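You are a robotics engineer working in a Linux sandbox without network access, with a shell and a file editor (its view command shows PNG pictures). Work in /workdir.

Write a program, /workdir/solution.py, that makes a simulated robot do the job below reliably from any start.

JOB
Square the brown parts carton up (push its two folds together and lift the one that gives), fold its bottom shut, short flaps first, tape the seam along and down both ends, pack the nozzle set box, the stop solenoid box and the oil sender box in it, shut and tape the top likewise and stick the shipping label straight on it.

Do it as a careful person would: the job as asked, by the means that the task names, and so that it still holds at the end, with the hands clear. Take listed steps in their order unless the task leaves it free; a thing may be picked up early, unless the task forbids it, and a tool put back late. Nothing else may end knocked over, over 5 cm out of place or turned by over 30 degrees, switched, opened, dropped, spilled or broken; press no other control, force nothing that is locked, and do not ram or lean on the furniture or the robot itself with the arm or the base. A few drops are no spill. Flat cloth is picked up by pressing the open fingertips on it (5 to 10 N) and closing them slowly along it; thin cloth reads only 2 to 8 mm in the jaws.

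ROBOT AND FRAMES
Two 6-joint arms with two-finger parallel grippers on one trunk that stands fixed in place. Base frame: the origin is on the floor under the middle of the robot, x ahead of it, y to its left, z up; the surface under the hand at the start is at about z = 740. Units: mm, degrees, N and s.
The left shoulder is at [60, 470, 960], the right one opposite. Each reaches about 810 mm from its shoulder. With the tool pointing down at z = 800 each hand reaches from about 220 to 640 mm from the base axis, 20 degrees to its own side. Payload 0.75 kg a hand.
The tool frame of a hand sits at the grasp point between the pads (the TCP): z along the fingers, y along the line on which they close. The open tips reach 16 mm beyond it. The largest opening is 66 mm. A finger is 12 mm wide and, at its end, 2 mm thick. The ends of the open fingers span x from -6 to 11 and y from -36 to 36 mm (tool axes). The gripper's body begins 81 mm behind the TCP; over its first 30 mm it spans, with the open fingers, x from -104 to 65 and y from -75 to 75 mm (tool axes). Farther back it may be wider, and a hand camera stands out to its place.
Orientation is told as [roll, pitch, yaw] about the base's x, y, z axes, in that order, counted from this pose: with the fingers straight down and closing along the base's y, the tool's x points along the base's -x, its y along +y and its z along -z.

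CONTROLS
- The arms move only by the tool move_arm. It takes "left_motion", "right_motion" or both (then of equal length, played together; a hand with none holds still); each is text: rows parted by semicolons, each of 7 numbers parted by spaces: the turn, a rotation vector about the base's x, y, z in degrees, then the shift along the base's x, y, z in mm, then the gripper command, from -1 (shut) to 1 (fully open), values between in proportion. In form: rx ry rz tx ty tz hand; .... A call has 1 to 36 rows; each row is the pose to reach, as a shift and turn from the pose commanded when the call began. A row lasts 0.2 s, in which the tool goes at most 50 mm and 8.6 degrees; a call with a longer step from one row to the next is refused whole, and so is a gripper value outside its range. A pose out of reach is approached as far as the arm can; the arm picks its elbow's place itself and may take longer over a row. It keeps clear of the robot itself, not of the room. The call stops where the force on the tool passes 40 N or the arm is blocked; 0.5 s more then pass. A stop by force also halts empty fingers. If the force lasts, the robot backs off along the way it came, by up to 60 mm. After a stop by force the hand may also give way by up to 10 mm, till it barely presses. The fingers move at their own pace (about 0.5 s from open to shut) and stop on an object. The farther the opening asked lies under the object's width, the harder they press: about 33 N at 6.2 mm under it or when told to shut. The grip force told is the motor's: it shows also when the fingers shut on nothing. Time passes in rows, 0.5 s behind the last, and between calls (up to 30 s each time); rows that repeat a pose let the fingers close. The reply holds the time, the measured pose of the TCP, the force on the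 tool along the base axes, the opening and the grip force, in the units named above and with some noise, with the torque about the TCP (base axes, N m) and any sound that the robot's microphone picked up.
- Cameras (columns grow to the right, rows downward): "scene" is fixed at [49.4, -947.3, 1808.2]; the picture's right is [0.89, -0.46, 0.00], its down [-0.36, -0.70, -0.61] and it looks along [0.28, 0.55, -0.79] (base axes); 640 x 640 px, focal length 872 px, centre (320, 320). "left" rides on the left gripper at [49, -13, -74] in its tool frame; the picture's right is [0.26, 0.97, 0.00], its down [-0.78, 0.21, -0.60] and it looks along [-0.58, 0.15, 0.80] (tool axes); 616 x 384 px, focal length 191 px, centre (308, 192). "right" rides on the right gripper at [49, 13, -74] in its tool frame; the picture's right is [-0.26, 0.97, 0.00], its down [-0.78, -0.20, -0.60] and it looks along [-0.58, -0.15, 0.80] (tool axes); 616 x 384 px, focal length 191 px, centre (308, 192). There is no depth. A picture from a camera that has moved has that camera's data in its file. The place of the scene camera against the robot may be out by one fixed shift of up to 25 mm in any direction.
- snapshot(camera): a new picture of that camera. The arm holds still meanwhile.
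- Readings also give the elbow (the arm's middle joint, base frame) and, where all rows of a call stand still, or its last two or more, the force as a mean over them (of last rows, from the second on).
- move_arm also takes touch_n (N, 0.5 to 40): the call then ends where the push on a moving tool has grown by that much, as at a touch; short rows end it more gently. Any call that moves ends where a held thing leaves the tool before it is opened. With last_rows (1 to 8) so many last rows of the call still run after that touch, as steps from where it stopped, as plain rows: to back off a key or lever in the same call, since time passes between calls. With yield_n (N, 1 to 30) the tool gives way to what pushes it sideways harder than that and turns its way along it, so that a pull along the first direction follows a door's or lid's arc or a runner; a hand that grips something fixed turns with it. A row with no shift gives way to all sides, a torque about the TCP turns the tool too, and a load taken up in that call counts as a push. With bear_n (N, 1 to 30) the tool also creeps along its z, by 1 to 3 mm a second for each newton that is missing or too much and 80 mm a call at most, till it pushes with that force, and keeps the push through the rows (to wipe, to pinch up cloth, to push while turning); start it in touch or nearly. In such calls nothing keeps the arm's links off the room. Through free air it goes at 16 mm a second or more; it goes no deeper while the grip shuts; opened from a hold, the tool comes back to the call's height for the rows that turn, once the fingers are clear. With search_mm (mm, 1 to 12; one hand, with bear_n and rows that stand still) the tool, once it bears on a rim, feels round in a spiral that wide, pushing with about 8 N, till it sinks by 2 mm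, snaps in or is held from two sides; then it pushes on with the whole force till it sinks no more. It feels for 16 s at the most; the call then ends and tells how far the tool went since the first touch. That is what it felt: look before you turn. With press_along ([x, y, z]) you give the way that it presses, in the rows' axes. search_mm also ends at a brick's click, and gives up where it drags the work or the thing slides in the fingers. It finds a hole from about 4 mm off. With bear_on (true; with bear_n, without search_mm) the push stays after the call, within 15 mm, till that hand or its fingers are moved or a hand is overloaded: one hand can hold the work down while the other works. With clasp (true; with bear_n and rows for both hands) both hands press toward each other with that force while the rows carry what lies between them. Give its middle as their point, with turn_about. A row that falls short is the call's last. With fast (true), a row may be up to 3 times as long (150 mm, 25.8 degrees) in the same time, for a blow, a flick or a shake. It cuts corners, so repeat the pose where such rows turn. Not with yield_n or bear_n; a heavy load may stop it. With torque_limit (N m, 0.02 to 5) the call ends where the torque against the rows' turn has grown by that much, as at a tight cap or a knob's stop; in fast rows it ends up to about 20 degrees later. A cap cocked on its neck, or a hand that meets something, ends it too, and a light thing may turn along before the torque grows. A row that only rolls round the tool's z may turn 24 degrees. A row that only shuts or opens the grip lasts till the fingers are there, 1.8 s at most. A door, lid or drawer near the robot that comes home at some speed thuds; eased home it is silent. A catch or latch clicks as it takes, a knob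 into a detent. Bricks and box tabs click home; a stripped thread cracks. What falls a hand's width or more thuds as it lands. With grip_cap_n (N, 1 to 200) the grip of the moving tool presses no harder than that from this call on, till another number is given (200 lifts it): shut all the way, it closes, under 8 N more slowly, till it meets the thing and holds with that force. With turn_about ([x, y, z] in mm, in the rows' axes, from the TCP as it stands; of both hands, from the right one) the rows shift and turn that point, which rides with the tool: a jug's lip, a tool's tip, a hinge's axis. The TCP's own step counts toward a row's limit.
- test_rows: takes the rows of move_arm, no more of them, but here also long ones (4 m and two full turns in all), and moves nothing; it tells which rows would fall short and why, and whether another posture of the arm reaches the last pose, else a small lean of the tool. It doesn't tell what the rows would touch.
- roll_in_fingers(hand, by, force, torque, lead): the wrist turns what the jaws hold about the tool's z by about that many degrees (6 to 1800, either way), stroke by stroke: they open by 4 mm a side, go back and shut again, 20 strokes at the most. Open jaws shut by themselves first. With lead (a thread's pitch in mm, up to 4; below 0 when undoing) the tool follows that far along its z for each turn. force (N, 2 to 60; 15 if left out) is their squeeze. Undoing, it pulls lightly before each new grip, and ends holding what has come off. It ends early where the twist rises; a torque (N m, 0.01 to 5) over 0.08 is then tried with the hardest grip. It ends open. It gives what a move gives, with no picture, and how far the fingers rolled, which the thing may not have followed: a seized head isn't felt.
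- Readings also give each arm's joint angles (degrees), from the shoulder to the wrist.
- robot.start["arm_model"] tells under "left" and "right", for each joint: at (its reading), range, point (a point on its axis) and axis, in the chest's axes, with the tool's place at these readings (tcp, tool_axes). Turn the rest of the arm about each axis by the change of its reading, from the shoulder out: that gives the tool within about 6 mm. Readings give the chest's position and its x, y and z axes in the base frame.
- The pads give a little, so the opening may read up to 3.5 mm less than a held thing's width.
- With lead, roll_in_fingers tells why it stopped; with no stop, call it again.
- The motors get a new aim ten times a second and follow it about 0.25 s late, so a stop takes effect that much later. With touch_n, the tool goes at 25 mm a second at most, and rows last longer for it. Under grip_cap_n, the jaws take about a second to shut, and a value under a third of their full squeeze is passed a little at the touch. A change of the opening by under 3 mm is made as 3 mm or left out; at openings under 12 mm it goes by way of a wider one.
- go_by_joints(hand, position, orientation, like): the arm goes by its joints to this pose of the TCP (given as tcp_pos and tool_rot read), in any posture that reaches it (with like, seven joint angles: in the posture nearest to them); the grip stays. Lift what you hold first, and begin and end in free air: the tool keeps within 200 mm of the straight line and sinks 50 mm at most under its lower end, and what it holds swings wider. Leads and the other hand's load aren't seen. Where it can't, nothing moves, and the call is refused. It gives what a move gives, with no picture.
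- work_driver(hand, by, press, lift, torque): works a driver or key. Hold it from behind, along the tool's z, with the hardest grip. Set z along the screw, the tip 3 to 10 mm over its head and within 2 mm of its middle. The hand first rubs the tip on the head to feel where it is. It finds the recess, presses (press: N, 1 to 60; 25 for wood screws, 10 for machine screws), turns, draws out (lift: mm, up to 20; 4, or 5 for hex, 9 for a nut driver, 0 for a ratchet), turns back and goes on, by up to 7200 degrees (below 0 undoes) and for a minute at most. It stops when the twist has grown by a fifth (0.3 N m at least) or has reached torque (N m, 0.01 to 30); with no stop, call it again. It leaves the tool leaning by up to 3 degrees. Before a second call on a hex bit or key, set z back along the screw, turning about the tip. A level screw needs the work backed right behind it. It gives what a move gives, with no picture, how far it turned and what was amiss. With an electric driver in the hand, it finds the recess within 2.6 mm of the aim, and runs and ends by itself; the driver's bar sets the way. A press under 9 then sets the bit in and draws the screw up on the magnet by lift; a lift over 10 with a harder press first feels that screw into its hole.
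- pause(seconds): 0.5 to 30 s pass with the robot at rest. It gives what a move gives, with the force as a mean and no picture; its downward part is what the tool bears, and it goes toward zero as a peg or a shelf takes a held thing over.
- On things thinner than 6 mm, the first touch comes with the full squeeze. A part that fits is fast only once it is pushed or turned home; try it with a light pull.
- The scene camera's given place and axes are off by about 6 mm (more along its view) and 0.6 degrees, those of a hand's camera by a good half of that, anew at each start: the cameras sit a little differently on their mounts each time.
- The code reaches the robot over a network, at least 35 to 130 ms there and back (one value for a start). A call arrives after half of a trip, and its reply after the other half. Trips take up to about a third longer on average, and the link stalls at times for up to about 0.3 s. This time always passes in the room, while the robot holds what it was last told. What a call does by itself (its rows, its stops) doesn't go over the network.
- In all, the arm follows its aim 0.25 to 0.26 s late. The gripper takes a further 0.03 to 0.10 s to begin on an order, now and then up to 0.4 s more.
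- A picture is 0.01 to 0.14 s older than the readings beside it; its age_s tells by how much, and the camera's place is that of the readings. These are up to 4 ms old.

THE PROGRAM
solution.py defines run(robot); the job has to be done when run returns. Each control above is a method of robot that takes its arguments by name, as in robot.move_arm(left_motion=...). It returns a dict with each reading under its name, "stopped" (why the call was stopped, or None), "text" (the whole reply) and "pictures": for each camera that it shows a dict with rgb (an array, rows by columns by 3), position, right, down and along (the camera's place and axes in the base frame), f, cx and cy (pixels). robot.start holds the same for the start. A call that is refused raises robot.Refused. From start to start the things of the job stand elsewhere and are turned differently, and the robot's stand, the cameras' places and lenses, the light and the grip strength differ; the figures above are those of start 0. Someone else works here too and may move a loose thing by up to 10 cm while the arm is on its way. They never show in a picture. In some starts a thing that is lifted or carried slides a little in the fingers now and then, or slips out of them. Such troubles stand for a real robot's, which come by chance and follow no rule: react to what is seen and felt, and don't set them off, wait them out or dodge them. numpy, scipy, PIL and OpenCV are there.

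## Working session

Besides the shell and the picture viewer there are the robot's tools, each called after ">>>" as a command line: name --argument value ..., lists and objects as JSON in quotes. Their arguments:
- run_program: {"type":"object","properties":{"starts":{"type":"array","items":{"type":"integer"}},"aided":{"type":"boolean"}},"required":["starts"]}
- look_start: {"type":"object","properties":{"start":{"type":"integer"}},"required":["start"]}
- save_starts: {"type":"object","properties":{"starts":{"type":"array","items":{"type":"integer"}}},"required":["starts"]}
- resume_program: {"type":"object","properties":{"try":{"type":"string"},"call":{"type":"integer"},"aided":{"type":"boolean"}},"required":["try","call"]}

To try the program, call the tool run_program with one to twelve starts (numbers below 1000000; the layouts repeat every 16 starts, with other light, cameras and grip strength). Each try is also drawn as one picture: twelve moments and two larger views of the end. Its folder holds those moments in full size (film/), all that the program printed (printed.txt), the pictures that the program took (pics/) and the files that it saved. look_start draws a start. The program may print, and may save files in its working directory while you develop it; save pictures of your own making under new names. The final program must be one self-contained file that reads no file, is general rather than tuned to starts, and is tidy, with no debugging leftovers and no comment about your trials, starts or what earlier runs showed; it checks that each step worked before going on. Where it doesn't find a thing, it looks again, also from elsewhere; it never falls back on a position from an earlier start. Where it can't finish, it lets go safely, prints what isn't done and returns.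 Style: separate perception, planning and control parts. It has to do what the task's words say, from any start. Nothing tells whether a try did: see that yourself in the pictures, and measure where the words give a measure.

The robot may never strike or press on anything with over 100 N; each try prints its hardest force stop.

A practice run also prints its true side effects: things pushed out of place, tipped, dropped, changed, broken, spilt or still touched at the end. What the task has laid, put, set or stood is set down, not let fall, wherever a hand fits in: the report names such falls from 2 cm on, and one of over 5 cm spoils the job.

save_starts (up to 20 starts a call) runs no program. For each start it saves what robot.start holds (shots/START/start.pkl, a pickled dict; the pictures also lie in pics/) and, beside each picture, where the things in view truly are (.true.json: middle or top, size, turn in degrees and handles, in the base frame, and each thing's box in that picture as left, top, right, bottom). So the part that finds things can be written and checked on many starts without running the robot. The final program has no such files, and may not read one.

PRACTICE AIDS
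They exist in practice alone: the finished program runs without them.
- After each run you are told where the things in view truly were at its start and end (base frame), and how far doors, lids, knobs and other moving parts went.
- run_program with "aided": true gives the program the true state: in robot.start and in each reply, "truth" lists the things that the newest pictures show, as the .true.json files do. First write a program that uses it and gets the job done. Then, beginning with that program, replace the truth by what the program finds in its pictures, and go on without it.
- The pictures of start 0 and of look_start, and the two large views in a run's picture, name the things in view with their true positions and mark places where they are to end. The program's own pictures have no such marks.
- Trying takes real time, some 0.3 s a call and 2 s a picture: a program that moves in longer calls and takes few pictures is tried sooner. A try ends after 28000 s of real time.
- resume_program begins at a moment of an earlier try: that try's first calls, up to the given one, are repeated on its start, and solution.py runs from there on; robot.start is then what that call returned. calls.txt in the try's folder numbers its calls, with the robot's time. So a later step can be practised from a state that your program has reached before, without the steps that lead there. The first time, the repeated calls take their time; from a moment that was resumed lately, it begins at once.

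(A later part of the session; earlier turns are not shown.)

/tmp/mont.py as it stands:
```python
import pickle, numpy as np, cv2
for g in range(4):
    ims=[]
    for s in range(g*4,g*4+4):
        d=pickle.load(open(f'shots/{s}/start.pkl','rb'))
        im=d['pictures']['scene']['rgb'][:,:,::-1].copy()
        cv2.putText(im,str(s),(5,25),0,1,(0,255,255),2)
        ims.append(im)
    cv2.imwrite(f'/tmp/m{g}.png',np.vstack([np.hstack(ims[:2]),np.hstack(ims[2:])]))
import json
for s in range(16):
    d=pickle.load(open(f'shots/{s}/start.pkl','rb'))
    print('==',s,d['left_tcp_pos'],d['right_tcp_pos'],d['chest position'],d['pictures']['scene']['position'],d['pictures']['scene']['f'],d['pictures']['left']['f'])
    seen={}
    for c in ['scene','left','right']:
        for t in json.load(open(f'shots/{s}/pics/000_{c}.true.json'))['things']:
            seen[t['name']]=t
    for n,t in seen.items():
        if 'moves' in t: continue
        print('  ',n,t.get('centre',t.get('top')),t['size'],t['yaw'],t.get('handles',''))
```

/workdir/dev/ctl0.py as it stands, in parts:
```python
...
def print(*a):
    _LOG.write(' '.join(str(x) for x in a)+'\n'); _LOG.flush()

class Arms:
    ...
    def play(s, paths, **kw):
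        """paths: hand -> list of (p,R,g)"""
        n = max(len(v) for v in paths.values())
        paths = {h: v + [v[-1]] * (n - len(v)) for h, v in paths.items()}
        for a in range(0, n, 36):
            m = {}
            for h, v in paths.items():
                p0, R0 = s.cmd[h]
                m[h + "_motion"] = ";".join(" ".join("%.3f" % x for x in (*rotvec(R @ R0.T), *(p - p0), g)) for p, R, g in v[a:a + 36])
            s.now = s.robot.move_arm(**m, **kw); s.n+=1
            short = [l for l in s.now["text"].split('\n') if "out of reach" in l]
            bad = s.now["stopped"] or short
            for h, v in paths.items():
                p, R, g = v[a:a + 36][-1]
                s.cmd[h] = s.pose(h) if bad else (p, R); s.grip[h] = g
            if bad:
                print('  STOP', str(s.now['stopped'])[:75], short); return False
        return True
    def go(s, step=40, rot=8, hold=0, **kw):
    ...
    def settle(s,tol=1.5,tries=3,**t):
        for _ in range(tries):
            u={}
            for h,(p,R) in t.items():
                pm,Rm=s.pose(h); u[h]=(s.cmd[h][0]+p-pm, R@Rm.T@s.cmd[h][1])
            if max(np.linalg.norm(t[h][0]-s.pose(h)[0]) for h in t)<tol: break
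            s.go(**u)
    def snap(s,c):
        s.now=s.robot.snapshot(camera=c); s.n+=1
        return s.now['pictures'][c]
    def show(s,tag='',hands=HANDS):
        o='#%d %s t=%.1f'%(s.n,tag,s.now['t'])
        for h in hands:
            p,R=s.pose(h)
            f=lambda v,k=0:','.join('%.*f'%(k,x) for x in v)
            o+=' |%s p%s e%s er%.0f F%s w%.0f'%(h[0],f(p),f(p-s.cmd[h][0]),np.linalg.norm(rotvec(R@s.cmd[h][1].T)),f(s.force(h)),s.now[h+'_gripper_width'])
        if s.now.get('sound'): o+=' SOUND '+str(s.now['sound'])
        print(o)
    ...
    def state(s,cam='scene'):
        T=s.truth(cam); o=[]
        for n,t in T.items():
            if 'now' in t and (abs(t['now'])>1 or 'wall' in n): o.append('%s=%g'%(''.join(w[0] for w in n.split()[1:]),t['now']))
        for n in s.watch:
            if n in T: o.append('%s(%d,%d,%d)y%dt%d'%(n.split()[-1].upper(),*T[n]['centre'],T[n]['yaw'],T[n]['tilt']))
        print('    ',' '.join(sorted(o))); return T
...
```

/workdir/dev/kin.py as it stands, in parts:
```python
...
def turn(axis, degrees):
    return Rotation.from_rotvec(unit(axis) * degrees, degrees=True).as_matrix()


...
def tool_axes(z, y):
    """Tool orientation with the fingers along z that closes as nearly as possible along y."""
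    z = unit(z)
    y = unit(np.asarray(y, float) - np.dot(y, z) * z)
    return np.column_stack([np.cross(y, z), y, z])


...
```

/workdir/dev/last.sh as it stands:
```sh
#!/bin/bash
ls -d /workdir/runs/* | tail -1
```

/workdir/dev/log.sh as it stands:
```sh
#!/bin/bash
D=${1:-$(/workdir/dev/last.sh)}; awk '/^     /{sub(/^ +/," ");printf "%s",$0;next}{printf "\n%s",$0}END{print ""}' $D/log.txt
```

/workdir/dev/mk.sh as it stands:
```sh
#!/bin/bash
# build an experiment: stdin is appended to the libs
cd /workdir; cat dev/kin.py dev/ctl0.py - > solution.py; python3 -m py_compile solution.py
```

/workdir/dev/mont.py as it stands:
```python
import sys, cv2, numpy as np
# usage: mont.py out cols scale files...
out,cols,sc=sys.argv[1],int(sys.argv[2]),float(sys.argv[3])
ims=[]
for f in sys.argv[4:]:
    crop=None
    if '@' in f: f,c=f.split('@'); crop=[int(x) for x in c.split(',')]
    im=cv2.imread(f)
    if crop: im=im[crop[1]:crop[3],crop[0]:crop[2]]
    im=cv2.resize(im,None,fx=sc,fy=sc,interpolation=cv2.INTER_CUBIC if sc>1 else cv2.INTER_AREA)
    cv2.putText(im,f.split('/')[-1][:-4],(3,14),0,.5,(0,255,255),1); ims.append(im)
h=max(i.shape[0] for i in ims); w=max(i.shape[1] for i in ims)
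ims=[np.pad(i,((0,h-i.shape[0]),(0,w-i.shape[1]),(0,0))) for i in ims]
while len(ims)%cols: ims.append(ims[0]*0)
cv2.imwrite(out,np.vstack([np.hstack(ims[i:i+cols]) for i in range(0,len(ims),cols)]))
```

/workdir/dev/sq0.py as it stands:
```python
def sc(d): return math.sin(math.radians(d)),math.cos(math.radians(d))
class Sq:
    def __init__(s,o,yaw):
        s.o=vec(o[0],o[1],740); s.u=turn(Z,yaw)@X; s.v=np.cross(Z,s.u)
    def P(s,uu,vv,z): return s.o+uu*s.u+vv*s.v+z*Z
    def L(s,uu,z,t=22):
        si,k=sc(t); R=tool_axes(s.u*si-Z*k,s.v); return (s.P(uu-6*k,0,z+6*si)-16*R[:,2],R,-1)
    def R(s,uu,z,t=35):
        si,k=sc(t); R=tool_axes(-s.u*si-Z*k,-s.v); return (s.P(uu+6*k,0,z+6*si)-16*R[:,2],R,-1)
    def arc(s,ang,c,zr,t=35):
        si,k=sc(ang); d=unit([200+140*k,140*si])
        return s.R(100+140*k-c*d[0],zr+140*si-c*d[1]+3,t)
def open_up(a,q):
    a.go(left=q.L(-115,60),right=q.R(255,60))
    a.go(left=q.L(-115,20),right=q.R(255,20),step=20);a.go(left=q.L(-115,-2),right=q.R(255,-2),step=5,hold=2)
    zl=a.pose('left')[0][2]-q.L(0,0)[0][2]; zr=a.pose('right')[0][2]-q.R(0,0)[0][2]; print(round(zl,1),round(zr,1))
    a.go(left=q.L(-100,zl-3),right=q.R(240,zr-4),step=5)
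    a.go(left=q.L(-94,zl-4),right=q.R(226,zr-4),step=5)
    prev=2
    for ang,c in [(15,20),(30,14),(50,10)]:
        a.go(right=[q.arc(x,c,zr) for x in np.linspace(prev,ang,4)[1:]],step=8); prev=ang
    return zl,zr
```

>>> run_program --starts '[2]' --aided true

```text
start 2: the program ran to its end; ended at 40 s after 34 calls; force stops 0; side effects: pk carton left is still touched; pk label is still touched; picture: runs/017_start2/film.png
truly, at the start (base frame, mm): brown parts carton middle [390.0, -63.0, 742.0], turned -94.0 degrees; nozzle set box middle [224.0, 260.0, 756.0], turned 66.0 degrees; brown parts carton inside top [346.0, -60.0, 813.0], turned -94.0 degrees; stop solenoid box middle [317.0, 104.0, 762.0], turned -113.0 degrees; oil sender box middle [335.0, 281.0, 760.0], turned -20.0 degrees; shipping label middle [449.0, 228.0, 815.0], turned -58.0 degrees; label feeder middle [477.0, 245.0, 777.0], turned -58.0 degrees; brown parts carton left bottom flap middle [310.0, -28.0, 748.0], turned to 0.0 degrees (shut 90.0, open 0.0); brown parts carton front bottom flap middle [304.0, -57.0, 742.0], turned to 0.0 degrees (shut 90.0, open 0.0); brown parts carton back bottom flap middle [294.0, -197.0, 751.0], turned to 0.0 degrees (shut 90.0, open 0.0); brown parts carton left wall middle [393.0, -33.0, 748.0], turned to 2.0 degrees (shut 90.0, open 0.0); brown parts carton back wall middle [381.0, -203.0, 751.0], turned to 178.0 degrees (shut 90.0, open 0.0); brown parts carton left top flap middle [475.0, -39.0, 748.0], turned to 0.0 degrees (shut 90.0, open 0.0); brown parts carton front top flap middle [477.0, -70.0, 742.0], turned to 0.0 degrees (shut 90.0, open 0.0); brown parts carton back top flap middle [467.0, -209.0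, 751.0], turned to 0.0 degrees (shut 90.0, open 0.0)
truly, at the end (base frame, mm): brown parts carton middle [383.0, -60.0, 745.0], turned -93.0 degrees; nozzle set box middle [224.0, 260.0, 756.0], turned 66.0 degrees; brown parts carton inside top [338.0, -60.0, 817.0], turned -93.0 degrees; stop solenoid box middle [317.0, 104.0, 762.0], turned -113.0 degrees; oil sender box middle [335.0, 281.0, 760.0], turned -20.0 degrees; shipping label middle [449.0, 228.0, 815.0], turned -58.0 degrees; brown parts carton left wall middle [385.0, -17.0, 791.0], turned to 36.2 degrees (shut 90.0, open 0.0); brown parts carton back wall middle [377.0, -176.0, 828.0], turned to 143.8 degrees (shut 90.0, open 0.0); brown parts carton right wall middle [375.0, -219.0, 782.0], turned to 36.2 degrees (shut 90.0, open 0.0); brown parts carton left bottom flap middle [303.0, -13.0, 791.0], turned to 0.0 degrees (shut 90.0, open 0.0); brown parts carton left top flap middle [467.0, -21.0, 791.0], turned to 0.0 degrees (shut 90.0, open 0.0); brown parts carton back bottom flap middle [291.0, -171.0, 828.0], turned to 0.0 degrees (shut 90.0, open 0.0); brown parts carton right bottom flap middle [292.0, -215.0, 782.0], turned to -0.0 degrees (shut 90.0, open 0.0); brown parts carton back top flap middle [463.0, -180.0, 828.0], turned to 0.0 degrees (shut 90.0, open 0.0); brown parts carton right top flap middle [457.0, -223.0, 782.0], turned to -0.0 degrees (shut 90.0, open 0.0); brown parts carton front bottom flap middle [297.0, -56.0, 745.0], turned to 0.0 degrees (shut 90.0, open 0.0)
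truly, parts that move: brown parts carton left bottom flap turns from 90 (shut) to 0 (open) degrees: 0 at the start, 0 to 0 on the way, 0 at the end; brown parts carton front bottom flap turns from 90 (shut) to 0 (open) degrees: 0 at the start, 0 to 0 on the way, 0 at the end; brown parts carton back bottom flap turns from 90 (shut) to 0 (open) degrees: 0 at the start, 0 to 0 on the way, 0 at the end; brown parts carton left wall turns from 90 (shut) to 0 (open) degrees: 2 at the start, 2 to 91.6 on the way, 36.2 at the end; brown parts carton back wall turns from 90 (shut) to 0 (open) degrees: 178 at the start, 88.4 to 178 on the way, 143.8 at the end; brown parts carton left top flap turns from 90 (shut) to 0 (open) degrees: 0 at the start, 0 to 0 on the way, 0 at the end; brown parts carton front top flap turns from 90 (shut) to 0 (open) degrees: 0 at the start, 0 to 0 on the way, 0 at the end; brown parts carton back top flap turns from 90 (shut) to 0 (open) degrees: 0 at the start, 0 to 0 on the way, 0 at the end
```

```bash
cd /workdir; dev/log.sh
```

```text
5.8 3.9
#9 50 t=14.2 |l p400,50,763 e2,8,4 er1 F-4,10,9 w0 |r p371,-264,861 e-6,-7,-6 er3 F-0,-4,-3 w0 CARTON(391,-59,743)y-95t1 bw=133.3 lw=46.7
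#11 tilt t=16.7 |l p399,56,766 e1,3,0 er1 F0,2,0 w0 |r p372,-263,862 e-5,-6,-5 er3 F-1,-4,-2 w0 CARTON(384,-60,746)y-93t2 bw=129.5 lw=50.5
#13 70 t=19.1 |l p399,57,766 e1,4,-0 er1 F0,7,-0 w0 |r p381,-229,884 e2,-6,9 er2 F-2,-10,12 w0 CARTON(385,-60,746)y-93t3 bw=110.3 lw=69.7
#15 90 t=21.6 |l p398,57,766 e0,4,-0 er1 F1,3,1 w0 |r p383,-179,896 e1,-3,13 er2 F-3,-4,10 w0 CARTON(385,-60,747)y-93t3 bw=88.4 lw=91.6
#17 back t=23.0 |l p398,57,766 e0,3,-0 er1 F1,2,1 w0 |r p382,-208,891 e2,-1,5 er1 F4,-0,4 w0 CARTON(385,-60,746)y-93t3 bw=100 lw=80
#19 back t=24.4 |l p398,57,766 e-0,4,-0 er1 F-0,1,1 w0 |r p378,-232,882 e-1,-1,3 er1 F4,0,1 w0 CARTON(384,-60,746)y-93t2 bw=110.7 lw=69.3
#21 back t=26.0 |l p398,56,765 e-0,3,-1 er1 F-1,-0,2 w0 |r p377,-262,871 e1,1,9 er1 F1,1,1 w0 CARTON(384,-60,746)y-93t2 bw=141.3 lw=38.7
#23 90 t=29.4 |l p397,56,765 e-1,3,-1 er1 F1,0,2 w0 |r p377,-180,887 e-5,-4,4 er2 F-5,-2,0 w0 CARTON(383,-60,745)y-93t2 bw=143.8 lw=36.2
#25 110 t=31.9 |l p397,56,765 e-1,3,-1 er1 F-0,1,1 w0 |r p381,-134,878 e-4,-5,4 er2 F-4,-3,1 w0 CARTON(383,-60,745)y-93t2 bw=143.8 lw=36.2
#27 120 t=33.7 |l p397,56,765 e-1,3,-1 er1 F-1,-0,0 w0 |r p383,-111,868 e-4,-4,4 er2 F-2,-3,1 w0 CARTON(383,-60,745)y-93t2 bw=143.8 lw=36.2
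#29 back t=35.9 |l p396,56,765 e-2,3,-1 er1 F1,0,0 w0 |r p382,-159,881 e-2,-0,-5 er2 F4,2,-4 w0 CARTON(383,-60,745)y-93t2 bw=143.8 lw=36.2
#31 back t=38.0 |l p396,56,764 e-2,3,-1 er1 F0,-0,0 w0 |r p377,-207,881 e-3,-0,-5 er2 F5,2,-3 w0 CARTON(383,-60,745)y-93t2 bw=143.8 lw=36.2
#33 back t=40.0 |l p396,56,764 e-2,3,-2 er1 F-1,1,-0 w0 |r p375,-252,871 e-2,1,2 er1 F3,1,0 w0 CARTON(383,-60,745)y-93t2 bw=143.8 lw=36.2
```

```bash
cd /workdir; (cat dev/sq0.py; cat <<'E'
def run(robot):
    a=Arms(robot); q=Sq((391,-59),-95); a.cmd['left']=q.L(-94,1.8)[:2]; a.cmd['right']=q.arc(50,10,3.9)[:2]; a.grip={'left':-1,'right':-1}
    a.go(right=q.R(240,90),left=q.L(-106,20),step=10); a.state()
    RR=tool_axes(-q.u,-Z); RL=q.L(0,0,58)[1]
    Rp=lambda uu,z:(q.P(uu+16,0,z),RR,0.5)
    a.go(right=[q.R(290,120),Rp(250,110)],left=[q.L(-110,80,30),q.L(-104,104,58)]); a.show('ready'); a.state()
    a.settle(right=Rp(250,110)[:2],left=q.L(-104,104,58)[:2]); a.show()
    dl=a.cmd['right'][0]-Rp(250,110)[0]
    for uu in (180,140,105):
        a.go(right=(Rp(uu,110)[0]+dl,None),step=10); a.show(uu); a.state()
    a.go(right=(None,None),left=(None,None),hold=8,bear_n=8,clasp=True); a.show('clasp'); print(a.now['text']); a.state()
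    a.go(right=(a.cmd['right'][0]+Z*70,None),left=(a.cmd['left'][0]+Z*70,None),step=8,bear_n=8,clasp=True); a.show('up'); a.state()
    a.go(right=(None,turn(-q.u,90)@a.cmd['right'][1]),left=(None,None),rot=5,bear_n=8,clasp=True); a.show('rot'); print(a.state().get('carton'))
E
) | dev/mk.sh
```

```text
(no output)
```

>>> resume_program --try "017_start2" --call 9 --aided true

```text
start 2: the program crashed; ended at 18 s after 4 calls; force stops 0; side effects: none; picture: runs/018_start2/film.png
truly, at the start (base frame, mm): brown parts carton middle [390.0, -63.0, 742.0], turned -94.0 degrees; nozzle set box middle [224.0, 260.0, 756.0], turned 66.0 degrees; brown parts carton inside top [346.0, -60.0, 813.0], turned -94.0 degrees; stop solenoid box middle [317.0, 104.0, 762.0], turned -113.0 degrees; oil sender box middle [335.0, 281.0, 760.0], turned -20.0 degrees; shipping label middle [449.0, 228.0, 815.0], turned -58.0 degrees; label feeder middle [477.0, 245.0, 777.0], turned -58.0 degrees; brown parts carton left bottom flap middle [310.0, -28.0, 748.0], turned to 0.0 degrees (shut 90.0, open 0.0); brown parts carton front bottom flap middle [304.0, -57.0, 742.0], turned to 0.0 degrees (shut 90.0, open 0.0); brown parts carton back bottom flap middle [294.0, -197.0, 751.0], turned to 0.0 degrees (shut 90.0, open 0.0); brown parts carton left wall middle [393.0, -33.0, 748.0], turned to 2.0 degrees (shut 90.0, open 0.0); brown parts carton back wall middle [381.0, -203.0, 751.0], turned to 178.0 degrees (shut 90.0, open 0.0); brown parts carton left top flap middle [475.0, -39.0, 748.0], turned to 0.0 degrees (shut 90.0, open 0.0); brown parts carton front top flap middle [477.0, -70.0, 742.0], turned to 0.0 degrees (shut 90.0, open 0.0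); brown parts carton back top flap middle [467.0, -209.0, 751.0], turned to 0.0 degrees (shut 90.0, open 0.0)
truly, at the end (base frame, mm): brown parts carton middle [390.0, -58.0, 742.0], turned -95.0 degrees; nozzle set box middle [224.0, 260.0, 756.0], turned 66.0 degrees; brown parts carton inside top [345.0, -54.0, 813.0], turned -95.0 degrees; stop solenoid box middle [317.0, 104.0, 762.0], turned -113.0 degrees; oil sender box middle [335.0, 281.0, 760.0], turned -20.0 degrees; shipping label middle [449.0, 228.0, 815.0], turned -58.0 degrees; brown parts carton left wall middle [393.0, -26.0, 761.0], turned to 13.1 degrees (shut 90.0, open 0.0); brown parts carton left bottom flap middle [311.0, -19.0, 761.0], turned to 0.0 degrees (shut 90.0, open 0.0); brown parts carton left top flap middle [475.0, -34.0, 761.0], turned to 0.0 degrees (shut 90.0, open 0.0); brown parts carton front bottom flap middle [304.0, -50.0, 742.0], turned to 0.0 degrees (shut 90.0, open 0.0); brown parts carton right wall middle [374.0, -226.0, 758.0], turned to 13.1 degrees (shut 90.0, open 0.0); brown parts carton front top flap middle [476.0, -66.0, 742.0], turned to 0.0 degrees (shut 90.0, open 0.0); brown parts carton back wall middle [377.0, -194.0, 777.0], turned to 166.9 degrees (shut 90.0, open 0.0); blue tape gun middle [398.0, -516.0, 769.0], turned 29.0 degrees; brown parts carton right top flap middle [456.0, -234.0, 758.0], turned to -0.0 degrees (shut 90.0, open 0.0); brown parts carton right bottom flap middle [292.0, -219.0, 758.0], turned to -0.0 degrees (shut 90.0, open 0.0)
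truly, parts that move: brown parts carton left bottom flap turns from 90 (shut) to 0 (open) degrees: 0 at the start, 0 to 0 on the way, 0 at the end; brown parts carton front bottom flap turns from 90 (shut) to 0 (open) degrees: 0 at the start, 0 to 0 on the way, 0 at the end; brown parts carton back bottom flap turns from 90 (shut) to 0 (open) degrees: 0 at the start, 0 to 0 on the way, 0 at the end; brown parts carton left wall turns from 90 (shut) to 0 (open) degrees: 2 at the start, 2 to 46.6 on the way, 13.1 at the end; brown parts carton back wall turns from 90 (shut) to 0 (open) degrees: 178 at the start, 133.4 to 178 on the way, 166.9 at the end; brown parts carton left top flap turns from 90 (shut) to 0 (open) degrees: 0 at the start, 0 to 0 on the way, 0 at the end; brown parts carton front top flap turns from 90 (shut) to 0 (open) degrees: 0 at the start, 0 to 0 on the way, 0 at the end; brown parts carton back top flap turns from 90 (shut) to 0 (open) degrees: 0 at the start, 0 to 0 on the way, 0 at the end
Traceback (most recent call last):
  File "solution.py", line 205, in run
    a.settle(right=Rp(250,110)[:2],left=q.L(-104,104,58)[:2]); a.show()
    ~~~~~~~~^^^^^^^^^^^^^^^^^^^^^^^^^^^^^^^^^^^^^^^^^^^^^^^^^
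  File "solution.py", line 152, in settle
    pm,Rm=s.pose(h); u[h]=(s.cmd[h][0]+p-pm, R@Rm.T@s.cmd[h][1])
          ~~~~~~^^^
  File "solution.py", line 106, in pose
    return vec(*s.now[h + "_tcp_pos"]), from_rpy(s.now[h + "_tool_rot"])
                ~~~~~^^^^^^^^^^^^^^^^
KeyError: 'right_tcp_pos'
```

```bash
cd /workdir; dev/log.sh; D=$(dev/last.sh); python3 dev/mont.py /tmp/m.png 3 0.66 $(ls $D/pics/*scene.png | tail -7 | sed -n '1p;3p;4p;5p;6p;7p')
```

```text
 CARTON(390,-58,742)y-95t0 bw=166.9 lw=13.1
  STOP None ['right hand out of reach, approached as far as the arm can: row 7 (row 7: joint 6 at its end (1 is at the shoulder); short by 3.0 mm and 5.0 degrees)']
#3 ready t=18.2 |l p395,61,831 e0,0,0 er0 F4,-3,-2 w0 |r p369,-353,878 e0,0,0 er0 F1,1,2 w50 CARTON(390,-58,742)y-95t0 bw=166.9 lw=13.1
```

View /tmp/m.png

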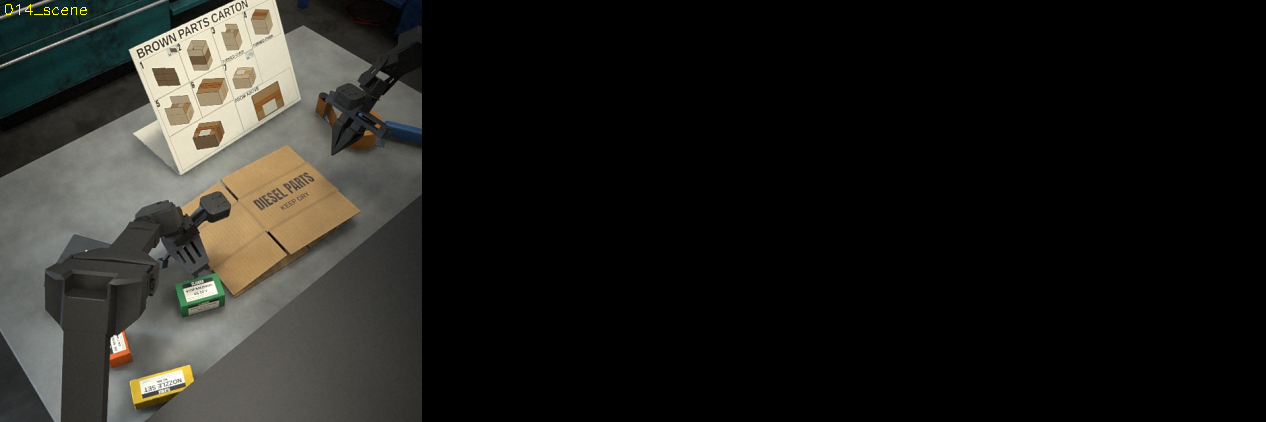

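```bash
cd /workdir; sed -i 's/s.now=s.robot.snapshot(camera=c); s.n+=1/s.now={**s.now,**s.robot.snapshot(camera=c)}; s.n+=1/; s/s.now = s.robot.move_arm(\*\*m, \*\*kw); s.n+=1/s.now = {**s.now,**s.robot.move_arm(**m, **kw)}; s.n+=1/' dev/ctl0.py
cat >> dev/sq0.py <<'E'
def tip(p,R,g=-1): return (p-16*R[:,2],R,g)
E
(cat dev/sq0.py; cat <<'E'
def run(robot):
    a=Arms(robot); q=Sq((391,-59),-95); a.cmd['left']=q.L(-94,1.8)[:2]; a.cmd['right']=q.arc(50,10,3.9)[:2]; a.grip={'left':-1,'right':-1}
    a.go(right=q.R(165,105,50),step=8); a.show(); a.state()
    RR=tool_axes(-q.u,Z)
    if RR[0,0]>0: RR=tool_axes(-q.u,-Z)
    Rp=lambda uu,z,g=.5:tip(q.P(uu,0,z),RR,g)
    a.go(right=[q.R(160,100,70),Rp(160,105,-1)],left=[q.L(-110,80,30),q.L(-104,99,55)],rot=6); a.show('ready'); a.state()
    a.go(right=Rp(150,105),hold=2); a.show(); a.state()
    for uu in (120,103):
        a.go(right=Rp(uu,105),step=10); a.show(uu); a.state()
    a.go(right=(None,None),left=(None,None),hold=8,bear_n=8,clasp=True); a.show('clasp'); print(a.now['text']); a.state()
    a.go(right=(a.cmd['right'][0]+Z*70,None),left=(a.cmd['left'][0]+Z*70,None),step=8,bear_n=8,clasp=True); a.show('up'); a.state()
    a.go(right=(None,turn(-q.u,90)@a.cmd['right'][1]),left=(None,None),rot=5,bear_n=8,clasp=True); a.show('rot'); print(a.state().get('carton'))
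E
) | dev/mk.sh
```

```text
(no output)
```

>>> resume_program --try "017_start2" --call 9 --aided true

```text
start 2: the program ran to its end; ended at 33 s after 16 calls; force stops 0; side effects: pk carton right is still touched; pk carton back is still touched; pk carton right bottom is still touched; picture: runs/019_start2/film.png
truly, at the start (base frame, mm): brown parts carton middle [390.0, -63.0, 742.0], turned -94.0 degrees; nozzle set box middle [224.0, 260.0, 756.0], turned 66.0 degrees; brown parts carton inside top [346.0, -60.0, 813.0], turned -94.0 degrees; stop solenoid box middle [317.0, 104.0, 762.0], turned -113.0 degrees; oil sender box middle [335.0, 281.0, 760.0], turned -20.0 degrees; shipping label middle [449.0, 228.0, 815.0], turned -58.0 degrees; label feeder middle [477.0, 245.0, 777.0], turned -58.0 degrees; brown parts carton left bottom flap middle [310.0, -28.0, 748.0], turned to 0.0 degrees (shut 90.0, open 0.0); brown parts carton front bottom flap middle [304.0, -57.0, 742.0], turned to 0.0 degrees (shut 90.0, open 0.0); brown parts carton back bottom flap middle [294.0, -197.0, 751.0], turned to 0.0 degrees (shut 90.0, open 0.0); brown parts carton left wall middle [393.0, -33.0, 748.0], turned to 2.0 degrees (shut 90.0, open 0.0); brown parts carton back wall middle [381.0, -203.0, 751.0], turned to 178.0 degrees (shut 90.0, open 0.0); brown parts carton left top flap middle [475.0, -39.0, 748.0], turned to 0.0 degrees (shut 90.0, open 0.0); brown parts carton front top flap middle [477.0, -70.0, 742.0], turned to 0.0 degrees (shut 90.0, open 0.0); brown parts carton back top flap middle [467.0, -209.0, 751.0], turned to 0.0 degrees (shut 90.0, open 0.0)
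truly, at the end (base frame, mm): brown parts carton middle [422.0, 18.0, 819.0], turned -79.0 degrees; nozzle set box middle [224.0, 260.0, 756.0], turned 66.0 degrees; brown parts carton inside top [376.0, 65.0, 871.0], turned -79.0 degrees; stop solenoid box middle [315.0, 126.0, 762.0], turned -109.0 degrees; oil sender box middle [335.0, 281.0, 760.0], turned -20.0 degrees; brown parts carton back bottom flap middle [354.0, -77.0, 935.0], turned to -5.9 degrees (shut 90.0, open 0.0); brown parts carton right bottom flap middle [362.0, -102.0, 952.0], turned to 6.0 degrees (shut 90.0, open 0.0); brown parts carton back wall middle [440.0, -70.0, 926.0], turned to 178.0 degrees (shut 90.0, open 0.0); brown parts carton right wall middle [444.0, -95.0, 944.0], turned to 2.0 degrees (shut 90.0, open 0.0); brown parts carton front bottom flap middle [337.0, 8.0, 825.0], turned to 0.0 degrees (shut 90.0, open 0.0); brown parts carton back top flap middle [526.0, -61.0, 920.0], turned to 0.0 degrees (shut 90.0, open 0.0); brown parts carton left bottom flap middle [336.0, 33.0, 807.0], turned to 0.4 degrees (shut 90.0, open 0.0); brown parts carton left wall middle [418.0, 43.0, 801.0], turned to 2.0 degrees (shut 90.0, open 0.0); brown parts carton right top flap middle [526.0, -86.0, 938.0], turned to -0.0 degrees (shut 90.0, open 0.0); brown parts carton front top flap middle [508.0, 28.0, 813.0], turned to 2.0 degrees (shut 90.0, open 0.0); brown parts carton left top flap middle [500.0, 53.0, 796.0], turned to -1.5 degrees (shut 90.0, open 0.0)
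truly, parts that move: brown parts carton left bottom flap turns from 90 (shut) to 0 (open) degrees: 0 at the start, 0 to 0.6 on the way, 0.4 at the end; brown parts carton front bottom flap turns from 90 (shut) to 0 (open) degrees: 0 at the start, 0 to 0 on the way, 0 at the end; brown parts carton back bottom flap turns from 90 (shut) to 0 (open) degrees: 0 at the start, -5.9 to 0 on the way, -5.9 at the end; brown parts carton left wall turns from 90 (shut) to 0 (open) degrees: 2 at the start, 2 to 58.5 on the way, 2 at the end; brown parts carton back wall turns from 90 (shut) to 0 (open) degrees: 178 at the start, 121.6 to 178 on the way, 178 at the end; brown parts carton left top flap turns from 90 (shut) to 0 (open) degrees: 0 at the start, -1.5 to 0.1 on the way, -1.5 at the end; brown parts carton front top flap turns from 90 (shut) to 0 (open) degrees: 0 at the start, 0 to 2 on the way, 2 at the end; brown parts carton back top flap turns from 90 (shut) to 0 (open) degrees: 0 at the start, 0 to 0 on the way, 0 at the end
```

```bash
cd /workdir; dev/log.sh; D=$(dev/last.sh); python3 dev/mont.py /tmp/m.png 3 0.8 $(ls $D/pics/*scene.png | tail -7 | sed -n '1p;2p;4p;5p;6p;7p' | sed 's/$/@140,80,640,500/')
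```

```text
#1  t=15.2 |l p400,50,763 e-0,4,4 er1 F-3,9,7 w0 |r p380,-248,874 e5,-8,14 er2 F-4,-10,14 w0 CARTON(391,-59,742)y-95t0 bw=121.6 lw=58.5 rw=58.4
#3 ready t=19.9 |l p396,58,848 e-6,-4,-5 er2 F3,-3,-1 w0 |r p379,-240,852 e3,-6,7 er2 F2,-1,1 w0 CARTON(397,-31,757)y-83t9 bw=146.1 ftf=1.2 lw=33.9 rw=33.9
#5  t=21.1 |l p395,58,848 e-6,-3,-5 er2 F2,-2,1 w0 |r p377,-232,852 e1,-8,7 er2 F-1,-1,1 w50 CARTON(397,-30,764)y-83t13 bw=144.7 ftf=1.2 lw=35.3 rw=35.3
#7 120 t=22.5 |l p395,58,848 e-6,-3,-5 er2 F1,-2,-0 w0 |r p378,-202,852 e-1,-8,7 er2 F-3,-2,3 w50 CARTON(398,-21,769)y-82t16 bw=141.1 ftf=1.2 lw=38.9 rw=38.9
#9 103 t=23.5 |l p395,58,848 e-6,-3,-5 er2 F0,-1,-1 w0 |r p380,-184,852 e-1,-6,7 er2 F-2,-2,2 w50 CARTON(400,-12,773)y-81t18 bw=141.4 ftf=1.2 lw=38.6 rw=38.6
#11 clasp t=26.0 |l p395,40,854 e-7,-21,1 er2 F-3,4,2 w0 |r p381,-163,852 e1,15,7 er2 F-3,-3,3 w50
t: 26.0
left_tcp_pos: [394.7, 39.9, 853.8]
left_tool_rot: [-2.5, -55.4, -92.5]
left_ft_force: [-3.2, 4.2, 2.0]
left_mean force: [-2.78, 2.38, 1.12]
left_moment: [-0.06, 0.05, -0.07]
left_gripper_width: 0.0
left_finger_force: 21.9
left_joint angles: [37.3, 35.0, 0.0, 98.0, 80.2, 45.3, -117.1]
left_elbow: [235.9, 336.2, 1172.0]
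right_tcp_pos: [381.4, -163.0, 852.1]
right_tool_rot: [91.5, -0.2, -5.8]
right_ft_force: [-2.6, -3.1, 3.0]
right_mean force: [-2.97, -3.17, 3.02]
right_moment: [0.19, -0.03, 0.1]
right_gripper_width: 49.6
right_finger_force: 0.0
right_joint angles: [19.8, 43.1, 0.0, 123.1, 115.3, 85.6, -77.8]
right_elbow: [294.0, -385.8, 1137.9]
left joints allow a turn about the tool's z of: [50.0, -290.0]
right joints allow a turn about the tool's z of: [250.0, -90.0]
chest position: [0.3, 0.1, 960.0]
chest axes: [[1.0, 0.0, 0.0], [0.0, 1.0, 0.0], [0.0, 0.0, 1.0]] CARTON(401,-4,782)y-80t24 bw=149.5 ftf=1.2 lw=30.5 rw=30.5
#13 up t=28.4 |l p393,14,900 e-8,-47,-23 er3 F-0,0,-3 w0 |r p384,-135,909 e3,43,-6 er1 F2,-1,-4 w50 CARTON(402,3,808)y-77t41 bw=160.6 ftf=1.2 lw=19.4 rw=19.4
#15 rot t=32.6 |l p396,-34,924 e-6,-95,1 er1 F-4,12,5 w0 |r p388,-91,908 e8,87,-7 er3 F-5,-11,-3 w50 CARTON(422,18,819)y-79t47 bbf=-5.9 bw=178 ftf=2 ltf=-1.5 lw=2 rbf=6 rw=2
{'name': 'brown parts carton', 'centre': [422.0, 18.0, 819.0], 'size': [200.0, 101.0, 4.0], 'yaw': -79.0, 'tilt': 47, 'foot_top_z': [741.0, 896.0]}
```

View /tmp/m.png

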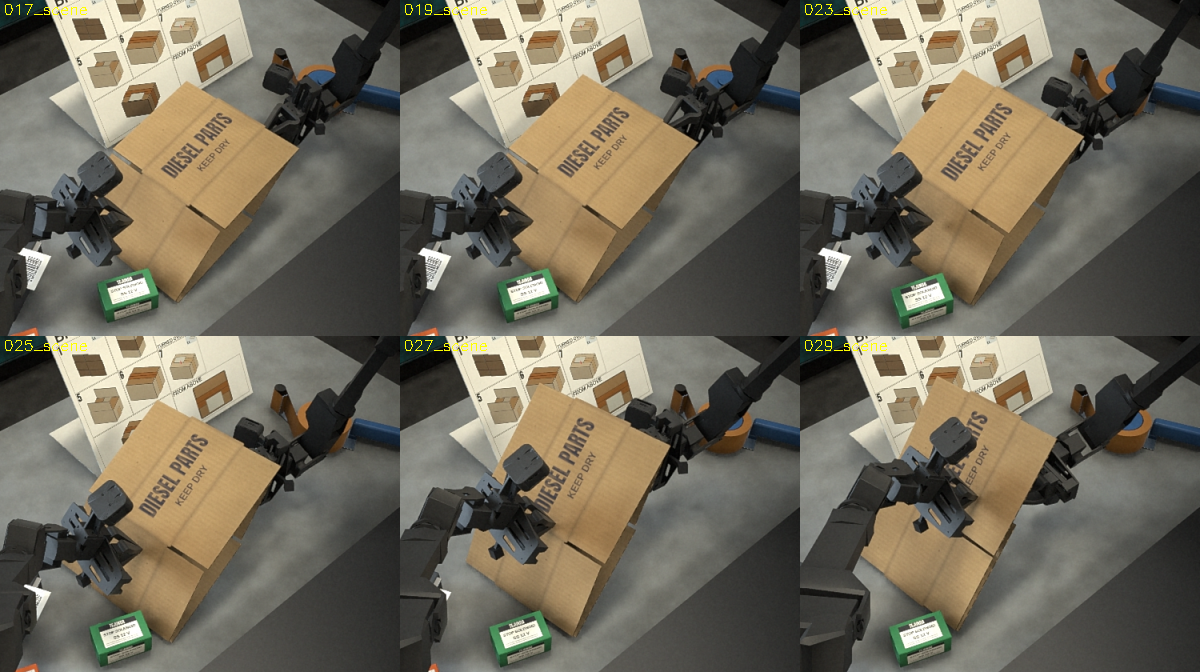

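```bash
cd /workdir; cat >> dev/sq0.py <<'E'
def notch(q,ang,zr,c=0,w=30,du=0):
    si,k=sc(ang); b=90-ang/2; t=min(b,55); st,kt=sc(t)
    R=tool_axes(-q.u*st-Z*kt,-q.u*kt+Z*st)
    if R[0,0]>0: R=R@turn(Z,180)
    depth=min(w/2/math.tan(math.radians(ang/2)),25); sb,kb=sc(b)
    return tip(q.P(101+(142-c)*k-depth*sb+du,0,zr+3+(142-c)*si-depth*kb),R,w/33-1)
E
(cat dev/sq0.py; cat <<'E'
def run(robot):
    a=Arms(robot); q=Sq((391,-59),-95); a.cmd['left']=q.L(-94,1.8)[:2]; a.cmd['right']=q.arc(50,10,3.9)[:2]; a.grip={'left':-1,'right':-1}
    zl,zr=5.8,3.9
    a.go(left=q.L(-98,zl-3,35),rot=4)
    a.go(right=[q.arc(x,8,zr-10) for x in (60,70,80)],step=10); a.state()
    a.go(right=[q.arc(x,6,zr-10) for x in (65,50,35)]+[q.arc(30,-30,zr)],step=15); a.state()
    a.go(right=notch(q,30,zr,du=45)); a.show(); a.state()
    a.go(right=[notch(q,x,zr,4) for x in (35,45,60,75,88)],step=10); a.show('88'); a.state()
    a.go(right=notch(q,88,zr,12),step=4); a.show('press'); a.state()
    a.go(left=[q.L(-130,20,35),q.L(-170,200,35)]); a.show('left off'); a.state()
    for x in (100,115,130):
        a.go(right=notch(q,x,zr,12),step=8); a.show(x); a.state()
    for x in (145,160,172):
        a.go(right=notch(q,x,zr,12,du=142*(sc(130)[1]-sc(x)[1])),step=8); a.show(x); a.state()
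    a.go(right=[notch(q,x,zr,0,du=142*(sc(130)[1]-sc(x)[1])) for x in (150,130)]+[notch(q,110,zr,0),notch(q,100,zr,-50)],step=10); a.show(x); a.state()
E
) | dev/mk.sh
```

```text
(no output)
```

>>> resume_program --try "017_start2" --call 9 --aided true

```text
start 2: the program ran to its end; ended at 47 s after 27 calls; force stops 2, the hardest at 40 N; side effects: none; picture: runs/020_start2/film.png
truly, at the start (base frame, mm): brown parts carton middle [390.0, -63.0, 742.0], turned -94.0 degrees; nozzle set box middle [224.0, 260.0, 756.0], turned 66.0 degrees; brown parts carton inside top [346.0, -60.0, 813.0], turned -94.0 degrees; stop solenoid box middle [317.0, 104.0, 762.0], turned -113.0 degrees; oil sender box middle [335.0, 281.0, 760.0], turned -20.0 degrees; shipping label middle [449.0, 228.0, 815.0], turned -58.0 degrees; label feeder middle [477.0, 245.0, 777.0], turned -58.0 degrees; brown parts carton left bottom flap middle [310.0, -28.0, 748.0], turned to 0.0 degrees (shut 90.0, open 0.0); brown parts carton front bottom flap middle [304.0, -57.0, 742.0], turned to 0.0 degrees (shut 90.0, open 0.0); brown parts carton back bottom flap middle [294.0, -197.0, 751.0], turned to 0.0 degrees (shut 90.0, open 0.0); brown parts carton left wall middle [393.0, -33.0, 748.0], turned to 2.0 degrees (shut 90.0, open 0.0); brown parts carton back wall middle [381.0, -203.0, 751.0], turned to 178.0 degrees (shut 90.0, open 0.0); brown parts carton left top flap middle [475.0, -39.0, 748.0], turned to 0.0 degrees (shut 90.0, open 0.0); brown parts carton front top flap middle [477.0, -70.0, 742.0], turned to 0.0 degrees (shut 90.0, open 0.0); brown parts carton back top flap middle [467.0, -209.0, 751.0], turned to 0.0 degrees (shut 90.0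, open 0.0)
truly, at the end (base frame, mm): brown parts carton middle [390.0, -56.0, 742.0], turned -87.0 degrees; nozzle set box middle [224.0, 260.0, 756.0], turned 66.0 degrees; stop solenoid box middle [315.0, 127.0, 762.0], turned -112.0 degrees; oil sender box middle [335.0, 281.0, 760.0], turned -20.0 degrees; shipping label middle [449.0, 228.0, 815.0], turned -58.0 degrees; brown parts carton back wall middle [390.0, -55.0, 885.0], turned to 89.4 degrees (shut 90.0, open 0.0); brown parts carton back bottom flap middle [304.0, -60.0, 886.0], turned to -1.1 degrees (shut 90.0, open 0.0); brown parts carton right wall middle [396.0, -157.0, 814.0], turned to 90.6 degrees (shut 90.0, open 0.0); brown parts carton back top flap middle [476.0, -50.0, 885.0], turned to 0.0 degrees (shut 90.0, open 0.0); brown parts carton left wall middle [384.0, 46.0, 814.0], turned to 90.6 degrees (shut 90.0, open 0.0); brown parts carton right bottom flap middle [313.0, -162.0, 814.0], turned to -0.0 degrees (shut 90.0, open 0.0); brown parts carton right top flap middle [478.0, -153.0, 814.0], turned to -0.0 degrees (shut 90.0, open 0.0); brown parts carton left top flap middle [467.0, 51.0, 814.0], turned to 0.0 degrees (shut 90.0, open 0.0); brown parts carton left bottom flap middle [302.0, 41.0, 814.0], turned to 1.3 degrees (shut 90.0, open 0.0); brown parts carton front bottom flap middle [304.0, -61.0, 742.0], turned to 0.1 degrees (shut 90.0, open 0.0); label feeder middle [477.0, 245.0, 777.0], turned -58.0 degrees
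truly, parts that move: brown parts carton left bottom flap turns from 90 (shut) to 0 (open) degrees: 0 at the start, 0 to 2.8 on the way, 1.3 at the end; brown parts carton front bottom flap turns from 90 (shut) to 0 (open) degrees: 0 at the start, 0 to 0.1 on the way, 0.1 at the end; brown parts carton back bottom flap turns from 90 (shut) to 0 (open) degrees: 0 at the start, -1.1 to 0 on the way, -1.1 at the end; brown parts carton left wall turns from 90 (shut) to 0 (open) degrees: 2 at the start, 2 to 135 on the way, 90.6 at the end; brown parts carton back wall turns from 90 (shut) to 0 (open) degrees: 178 at the start, 45 to 178 on the way, 89.4 at the end; brown parts carton left top flap turns from 90 (shut) to 0 (open) degrees: 0 at the start, 0 to 0 on the way, 0 at the end; brown parts carton front top flap turns from 90 (shut) to 0 (open) degrees: 0 at the start, 0 to 1.4 on the way, 1.4 at the end; brown parts carton back top flap turns from 90 (shut) to 0 (open) degrees: 0 at the start, 0 to 0 on the way, 0 at the end
```

```bash
cd /workdir; dev/log.sh
```

```text
 CARTON(390,-60,744)y-95t1 bw=100 lw=80 rw=80 CARTON(390,-59,743)y-95t1 bw=151.7 lw=28.3 rw=28.3
#6  t=23.8 |l p401,51,765 e0,-1,5 er2 F3,1,6 w0 |r p372,-320,828 e3,-5,7 er2 F2,0,1 w30 CARTON(390,-61,743)y-95t1 bw=151.9 lw=28.1 rw=28.1
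#8 88 t=29.1 |l p401,52,765 e0,-1,5 er2 F0,2,9 w0 |r p382,-172,889 e1,-8,4 er2 F-2,-3,4 w30 CARTON(393,-62,744)y-93t1 bw=91.3 lw=88.7 rw=88.7
#10 press t=30.3 |l p401,52,765 e0,-1,5 er2 F2,2,6 w0 |r p383,-170,889 e2,-6,12 er2 F-5,-6,11 w31 CARTON(393,-62,744)y-93t1 bw=90.5 lw=89.5 rw=89.5
#12 left off t=32.1 |l p400,122,939 e-7,-3,-18 er3 F-0,1,-3 w0 |r p384,-169,889 e2,-5,12 er2 F-2,-4,9 w30 CARTON(393,-62,742)y-92t0 bw=91.1 lw=88.9 rw=88.9
#14 100 t=33.5 |l p400,122,940 e-7,-2,-17 er3 F0,-2,-3 w0 |r p384,-146,888 e0,-6,11 er2 F-5,-4,8 w32 CARTON(393,-62,742)y-92t0 bw=81 lw=99 rw=99
  STOP stopped in row 4 (right hand): the held thing left the tool; the commanded  []
#16 115 t=35.5 |l p400,122,940 e-7,-2,-16 er3 F1,-1,1 w0 |r p387,-114,881 e0,0,0 er0 F-1,-0,2 w31 CARTON(393,-64,742)y-92t0 bw=66.2 lbf=2.8 lw=113.8 rw=113.8
#18 130 t=37.3 |l p400,122,940 e-7,-2,-16 er3 F2,-1,1 w0 |r p391,-84,859 e2,-4,4 er1 F-4,-5,2 w29 CARTON(395,-70,744)y-88t1 bw=45.9 lw=134.1 rw=134.1
#20 145 t=38.5 |l p400,122,940 e-7,-2,-17 er3 F2,-0,1 w0 |r p394,-79,856 e5,3,24 er3 F-7,-9,18 w29 CARTON(400,-69,742)y-87t0 bbf=-1.1 bw=45 ftf=1.4 lw=135 rw=135
  STOP stopped in row 4 (right hand): the force on the tool passed its limit at 40 []
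#22 160 t=40.2 |l p400,122,940 e-7,-2,-17 er3 F1,-1,1 w0 |r p399,-72,858 e0,0,0 er0 F0,0,3 w29 CARTON(406,-64,742)y-86t0 bbf=-1.1 bw=45 ftf=1.4 lw=135 rw=135
  STOP stopped in row 9 (right hand): the force on the tool passed its limit at 40 []
#24 172 t=42.5 |l p400,122,940 e-7,-2,-17 er3 F1,-1,0 w0 |r p403,-68,859 e0,0,0 er0 F3,2,3 w29 CARTON(410,-60,742)y-85t0 bbf=-1.1 bw=45 ftf=1.4 lw=135 rw=135
#26 172 t=46.9 |l p400,122,940 e-7,-2,-17 er3 F1,-0,0 w0 |r p387,-126,933 e2,3,-6 er1 F4,3,-1 w29 CARTON(390,-56,742)y-87t0 bbf=-1.1 bw=89.4 lbf=1.3 lw=90.6 rw=90.6
```

```bash
cd /workdir; (cat dev/sq0.py; cat <<'E'
def run(robot):
    a=Arms(robot); q=Sq((390,-56),-87); a.grip['left']=-1
    RR=tool_axes(-q.u,Z)
    if RR[0,0]>0: RR=tool_axes(-q.u,-Z)
    Rp=lambda uu,z,g=.6:tip(q.P(uu,0,z),RR,g)
    a.go(right=[q.R(190,190,60),Rp(150,150),Rp(125,105)],left=[q.L(-140,150,40),q.L(-125,100,52)],rot=6); a.show('ready')
    a.settle(right=Rp(112,105)[:2],left=q.L(-112,100,52)[:2]); a.show(); a.state()
    a.go(right=(None,None),left=(None,None),hold=10,bear_n=7,clasp=True); a.show('clasp'); a.state()
    a.go(right=(a.cmd['right'][0]+Z*80,None),left=(a.cmd['left'][0]+Z*80,None),step=8,bear_n=7,clasp=True); a.show('up'); a.state()
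    a.go(right=(None,turn(-q.u,90)@a.cmd['right'][1]),left=(None,None),rot=5,bear_n=7,clasp=True); a.show('rot'); print(a.state().get('carton'))
    p,R=a.cmd['right']; R2=turn(q.v,-25)@R
    if R2[2,2]>0: R2=turn(q.v,25)@R
    a.go(right=(p+16*R[:,2]-16*R2[:,2]-Z*40,R2),left=(a.cmd['left'][0]-Z*40,None),rot=3,bear_n=7,clasp=True); a.show('rock'); print(a.state().get('carton'))
    a.go(right=(a.cmd['right'][0]-Z*30,None),left=(a.cmd['left'][0]-Z*30,None),step=4,bear_n=7,clasp=True); a.show('down'); print(a.state().get('carton'))
    a.go(right=(a.cmd['right'][0]+q.u*45,None),left=(a.cmd['left'][0]-q.u*45,None),step=6); a.show('off'); print(a.state().get('carton'))
E
) | dev/mk.sh
```

```text
(no output)
```

>>> resume_program --try "020_start2" --call 36 --aided true

```text
start 2: the program ran to its end; ended at 73 s after 17 calls; force stops 2, the hardest at 40 N; side effects: pk carton back bottom is still touched; picture: runs/021_start2/film.png
truly, at the start (base frame, mm): brown parts carton middle [390.0, -63.0, 742.0], turned -94.0 degrees; nozzle set box middle [224.0, 260.0, 756.0], turned 66.0 degrees; brown parts carton inside top [346.0, -60.0, 813.0], turned -94.0 degrees; stop solenoid box middle [317.0, 104.0, 762.0], turned -113.0 degrees; oil sender box middle [335.0, 281.0, 760.0], turned -20.0 degrees; shipping label middle [449.0, 228.0, 815.0], turned -58.0 degrees; label feeder middle [477.0, 245.0, 777.0], turned -58.0 degrees; brown parts carton left bottom flap middle [310.0, -28.0, 748.0], turned to 0.0 degrees (shut 90.0, open 0.0); brown parts carton front bottom flap middle [304.0, -57.0, 742.0], turned to 0.0 degrees (shut 90.0, open 0.0); brown parts carton back bottom flap middle [294.0, -197.0, 751.0], turned to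 0.0 degrees (shut 90.0, open 0.0); brown parts carton left wall middle [393.0, -33.0, 748.0], turned to 2.0 degrees (shut 90.0, open 0.0); brown parts carton back wall middle [381.0, -203.0, 751.0], turned to 178.0 degrees (shut 90.0, open 0.0); brown parts carton left top flap middle [475.0, -39.0, 748.0], turned to 0.0 degrees (shut 90.0, open 0.0); brown parts carton front top flap middle [477.0, -70.0, 742.0], turned to 0.0 degrees (shut 90.0, open 0.0); brown parts carton back top flap middle [467.0, -209.0, 751.0], turned to 0.0 degrees (shut 90.0, open 0.0)
truly, at the end (base frame, mm): brown parts carton middle [404.0, -4.0, 742.0], turned -76.0 degrees; nozzle set box middle [224.0, 260.0, 756.0], turned 66.0 degrees; brown parts carton inside top [361.0, -15.0, 813.0], turned -76.0 degrees; stop solenoid box middle [315.0, 127.0, 762.0], turned -112.0 degrees; oil sender box middle [335.0, 281.0, 760.0], turned -20.0 degrees; shipping label middle [449.0, 228.0, 815.0], turned -58.0 degrees; brown parts carton back bottom flap middle [346.0, -128.0, 837.0], turned to 0.9 degrees (shut 90.0, open 0.0); brown parts carton back wall middle [430.0, -107.0, 838.0], turned to 138.9 degrees (shut 90.0, open 0.0); brown parts carton left wall middle [392.0, 43.0, 791.0], turned to 41.1 degrees (shut 90.0, open 0.0); brown parts carton right bottom flap middle [362.0, -173.0, 789.0], turned to 1.2 degrees (shut 90.0, open 0.0); brown parts carton left bottom flap middle [312.0, 22.0, 791.0], turned to 1.3 degrees (shut 90.0, open 0.0); brown parts carton left top flap middle [472.0, 63.0, 791.0], turned to 0.0 degrees (shut 90.0, open 0.0); brown parts carton front bottom flap middle [320.0, -26.0, 742.0], turned to 0.1 degrees (shut 90.0, open 0.0); brown parts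 carton back top flap middle [514.0, -85.0, 838.0], turned to 0.0 degrees (shut 90.0, open 0.0); brown parts carton front top flap middle [488.0, 17.0, 743.0], turned to 1.2 degrees (shut 90.0, open 0.0); label feeder middle [477.0, 245.0, 777.0], turned -58.0 degrees
truly, parts that move: brown parts carton left bottom flap turns from 90 (shut) to 0 (open) degrees: 0 at the start, 0 to 3.4 on the way, 1.3 at the end; brown parts carton front bottom flap turns from 90 (shut) to 0 (open) degrees: 0 at the start, 0 to 0.1 on the way, 0.1 at the end; brown parts carton back bottom flap turns from 90 (shut) to 0 (open) degrees: 0 at the start, -1.1 to 1.6 on the way, 0.9 at the end; brown parts carton left wall turns from 90 (shut) to 0 (open) degrees: 2 at the start, 2 to 135 on the way, 41.1 at the end; brown parts carton back wall turns from 90 (shut) to 0 (open) degrees: 178 at the start, 45 to 178 on the way, 138.9 at the end; brown parts carton left top flap turns from 90 (shut) to 0 (open) degrees: 0 at the start, 0 to 0 on the way, 0 at the end; brown parts carton front top flap turns from 90 (shut) to 0 (open) degrees: 0 at the start, 0 to 1.4 on the way, 1.2 at the end; brown parts carton back top flap turns from 90 (shut) to 0 (open) degrees: 0 at the start, 0 to 0 on the way, 0 at the end
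```

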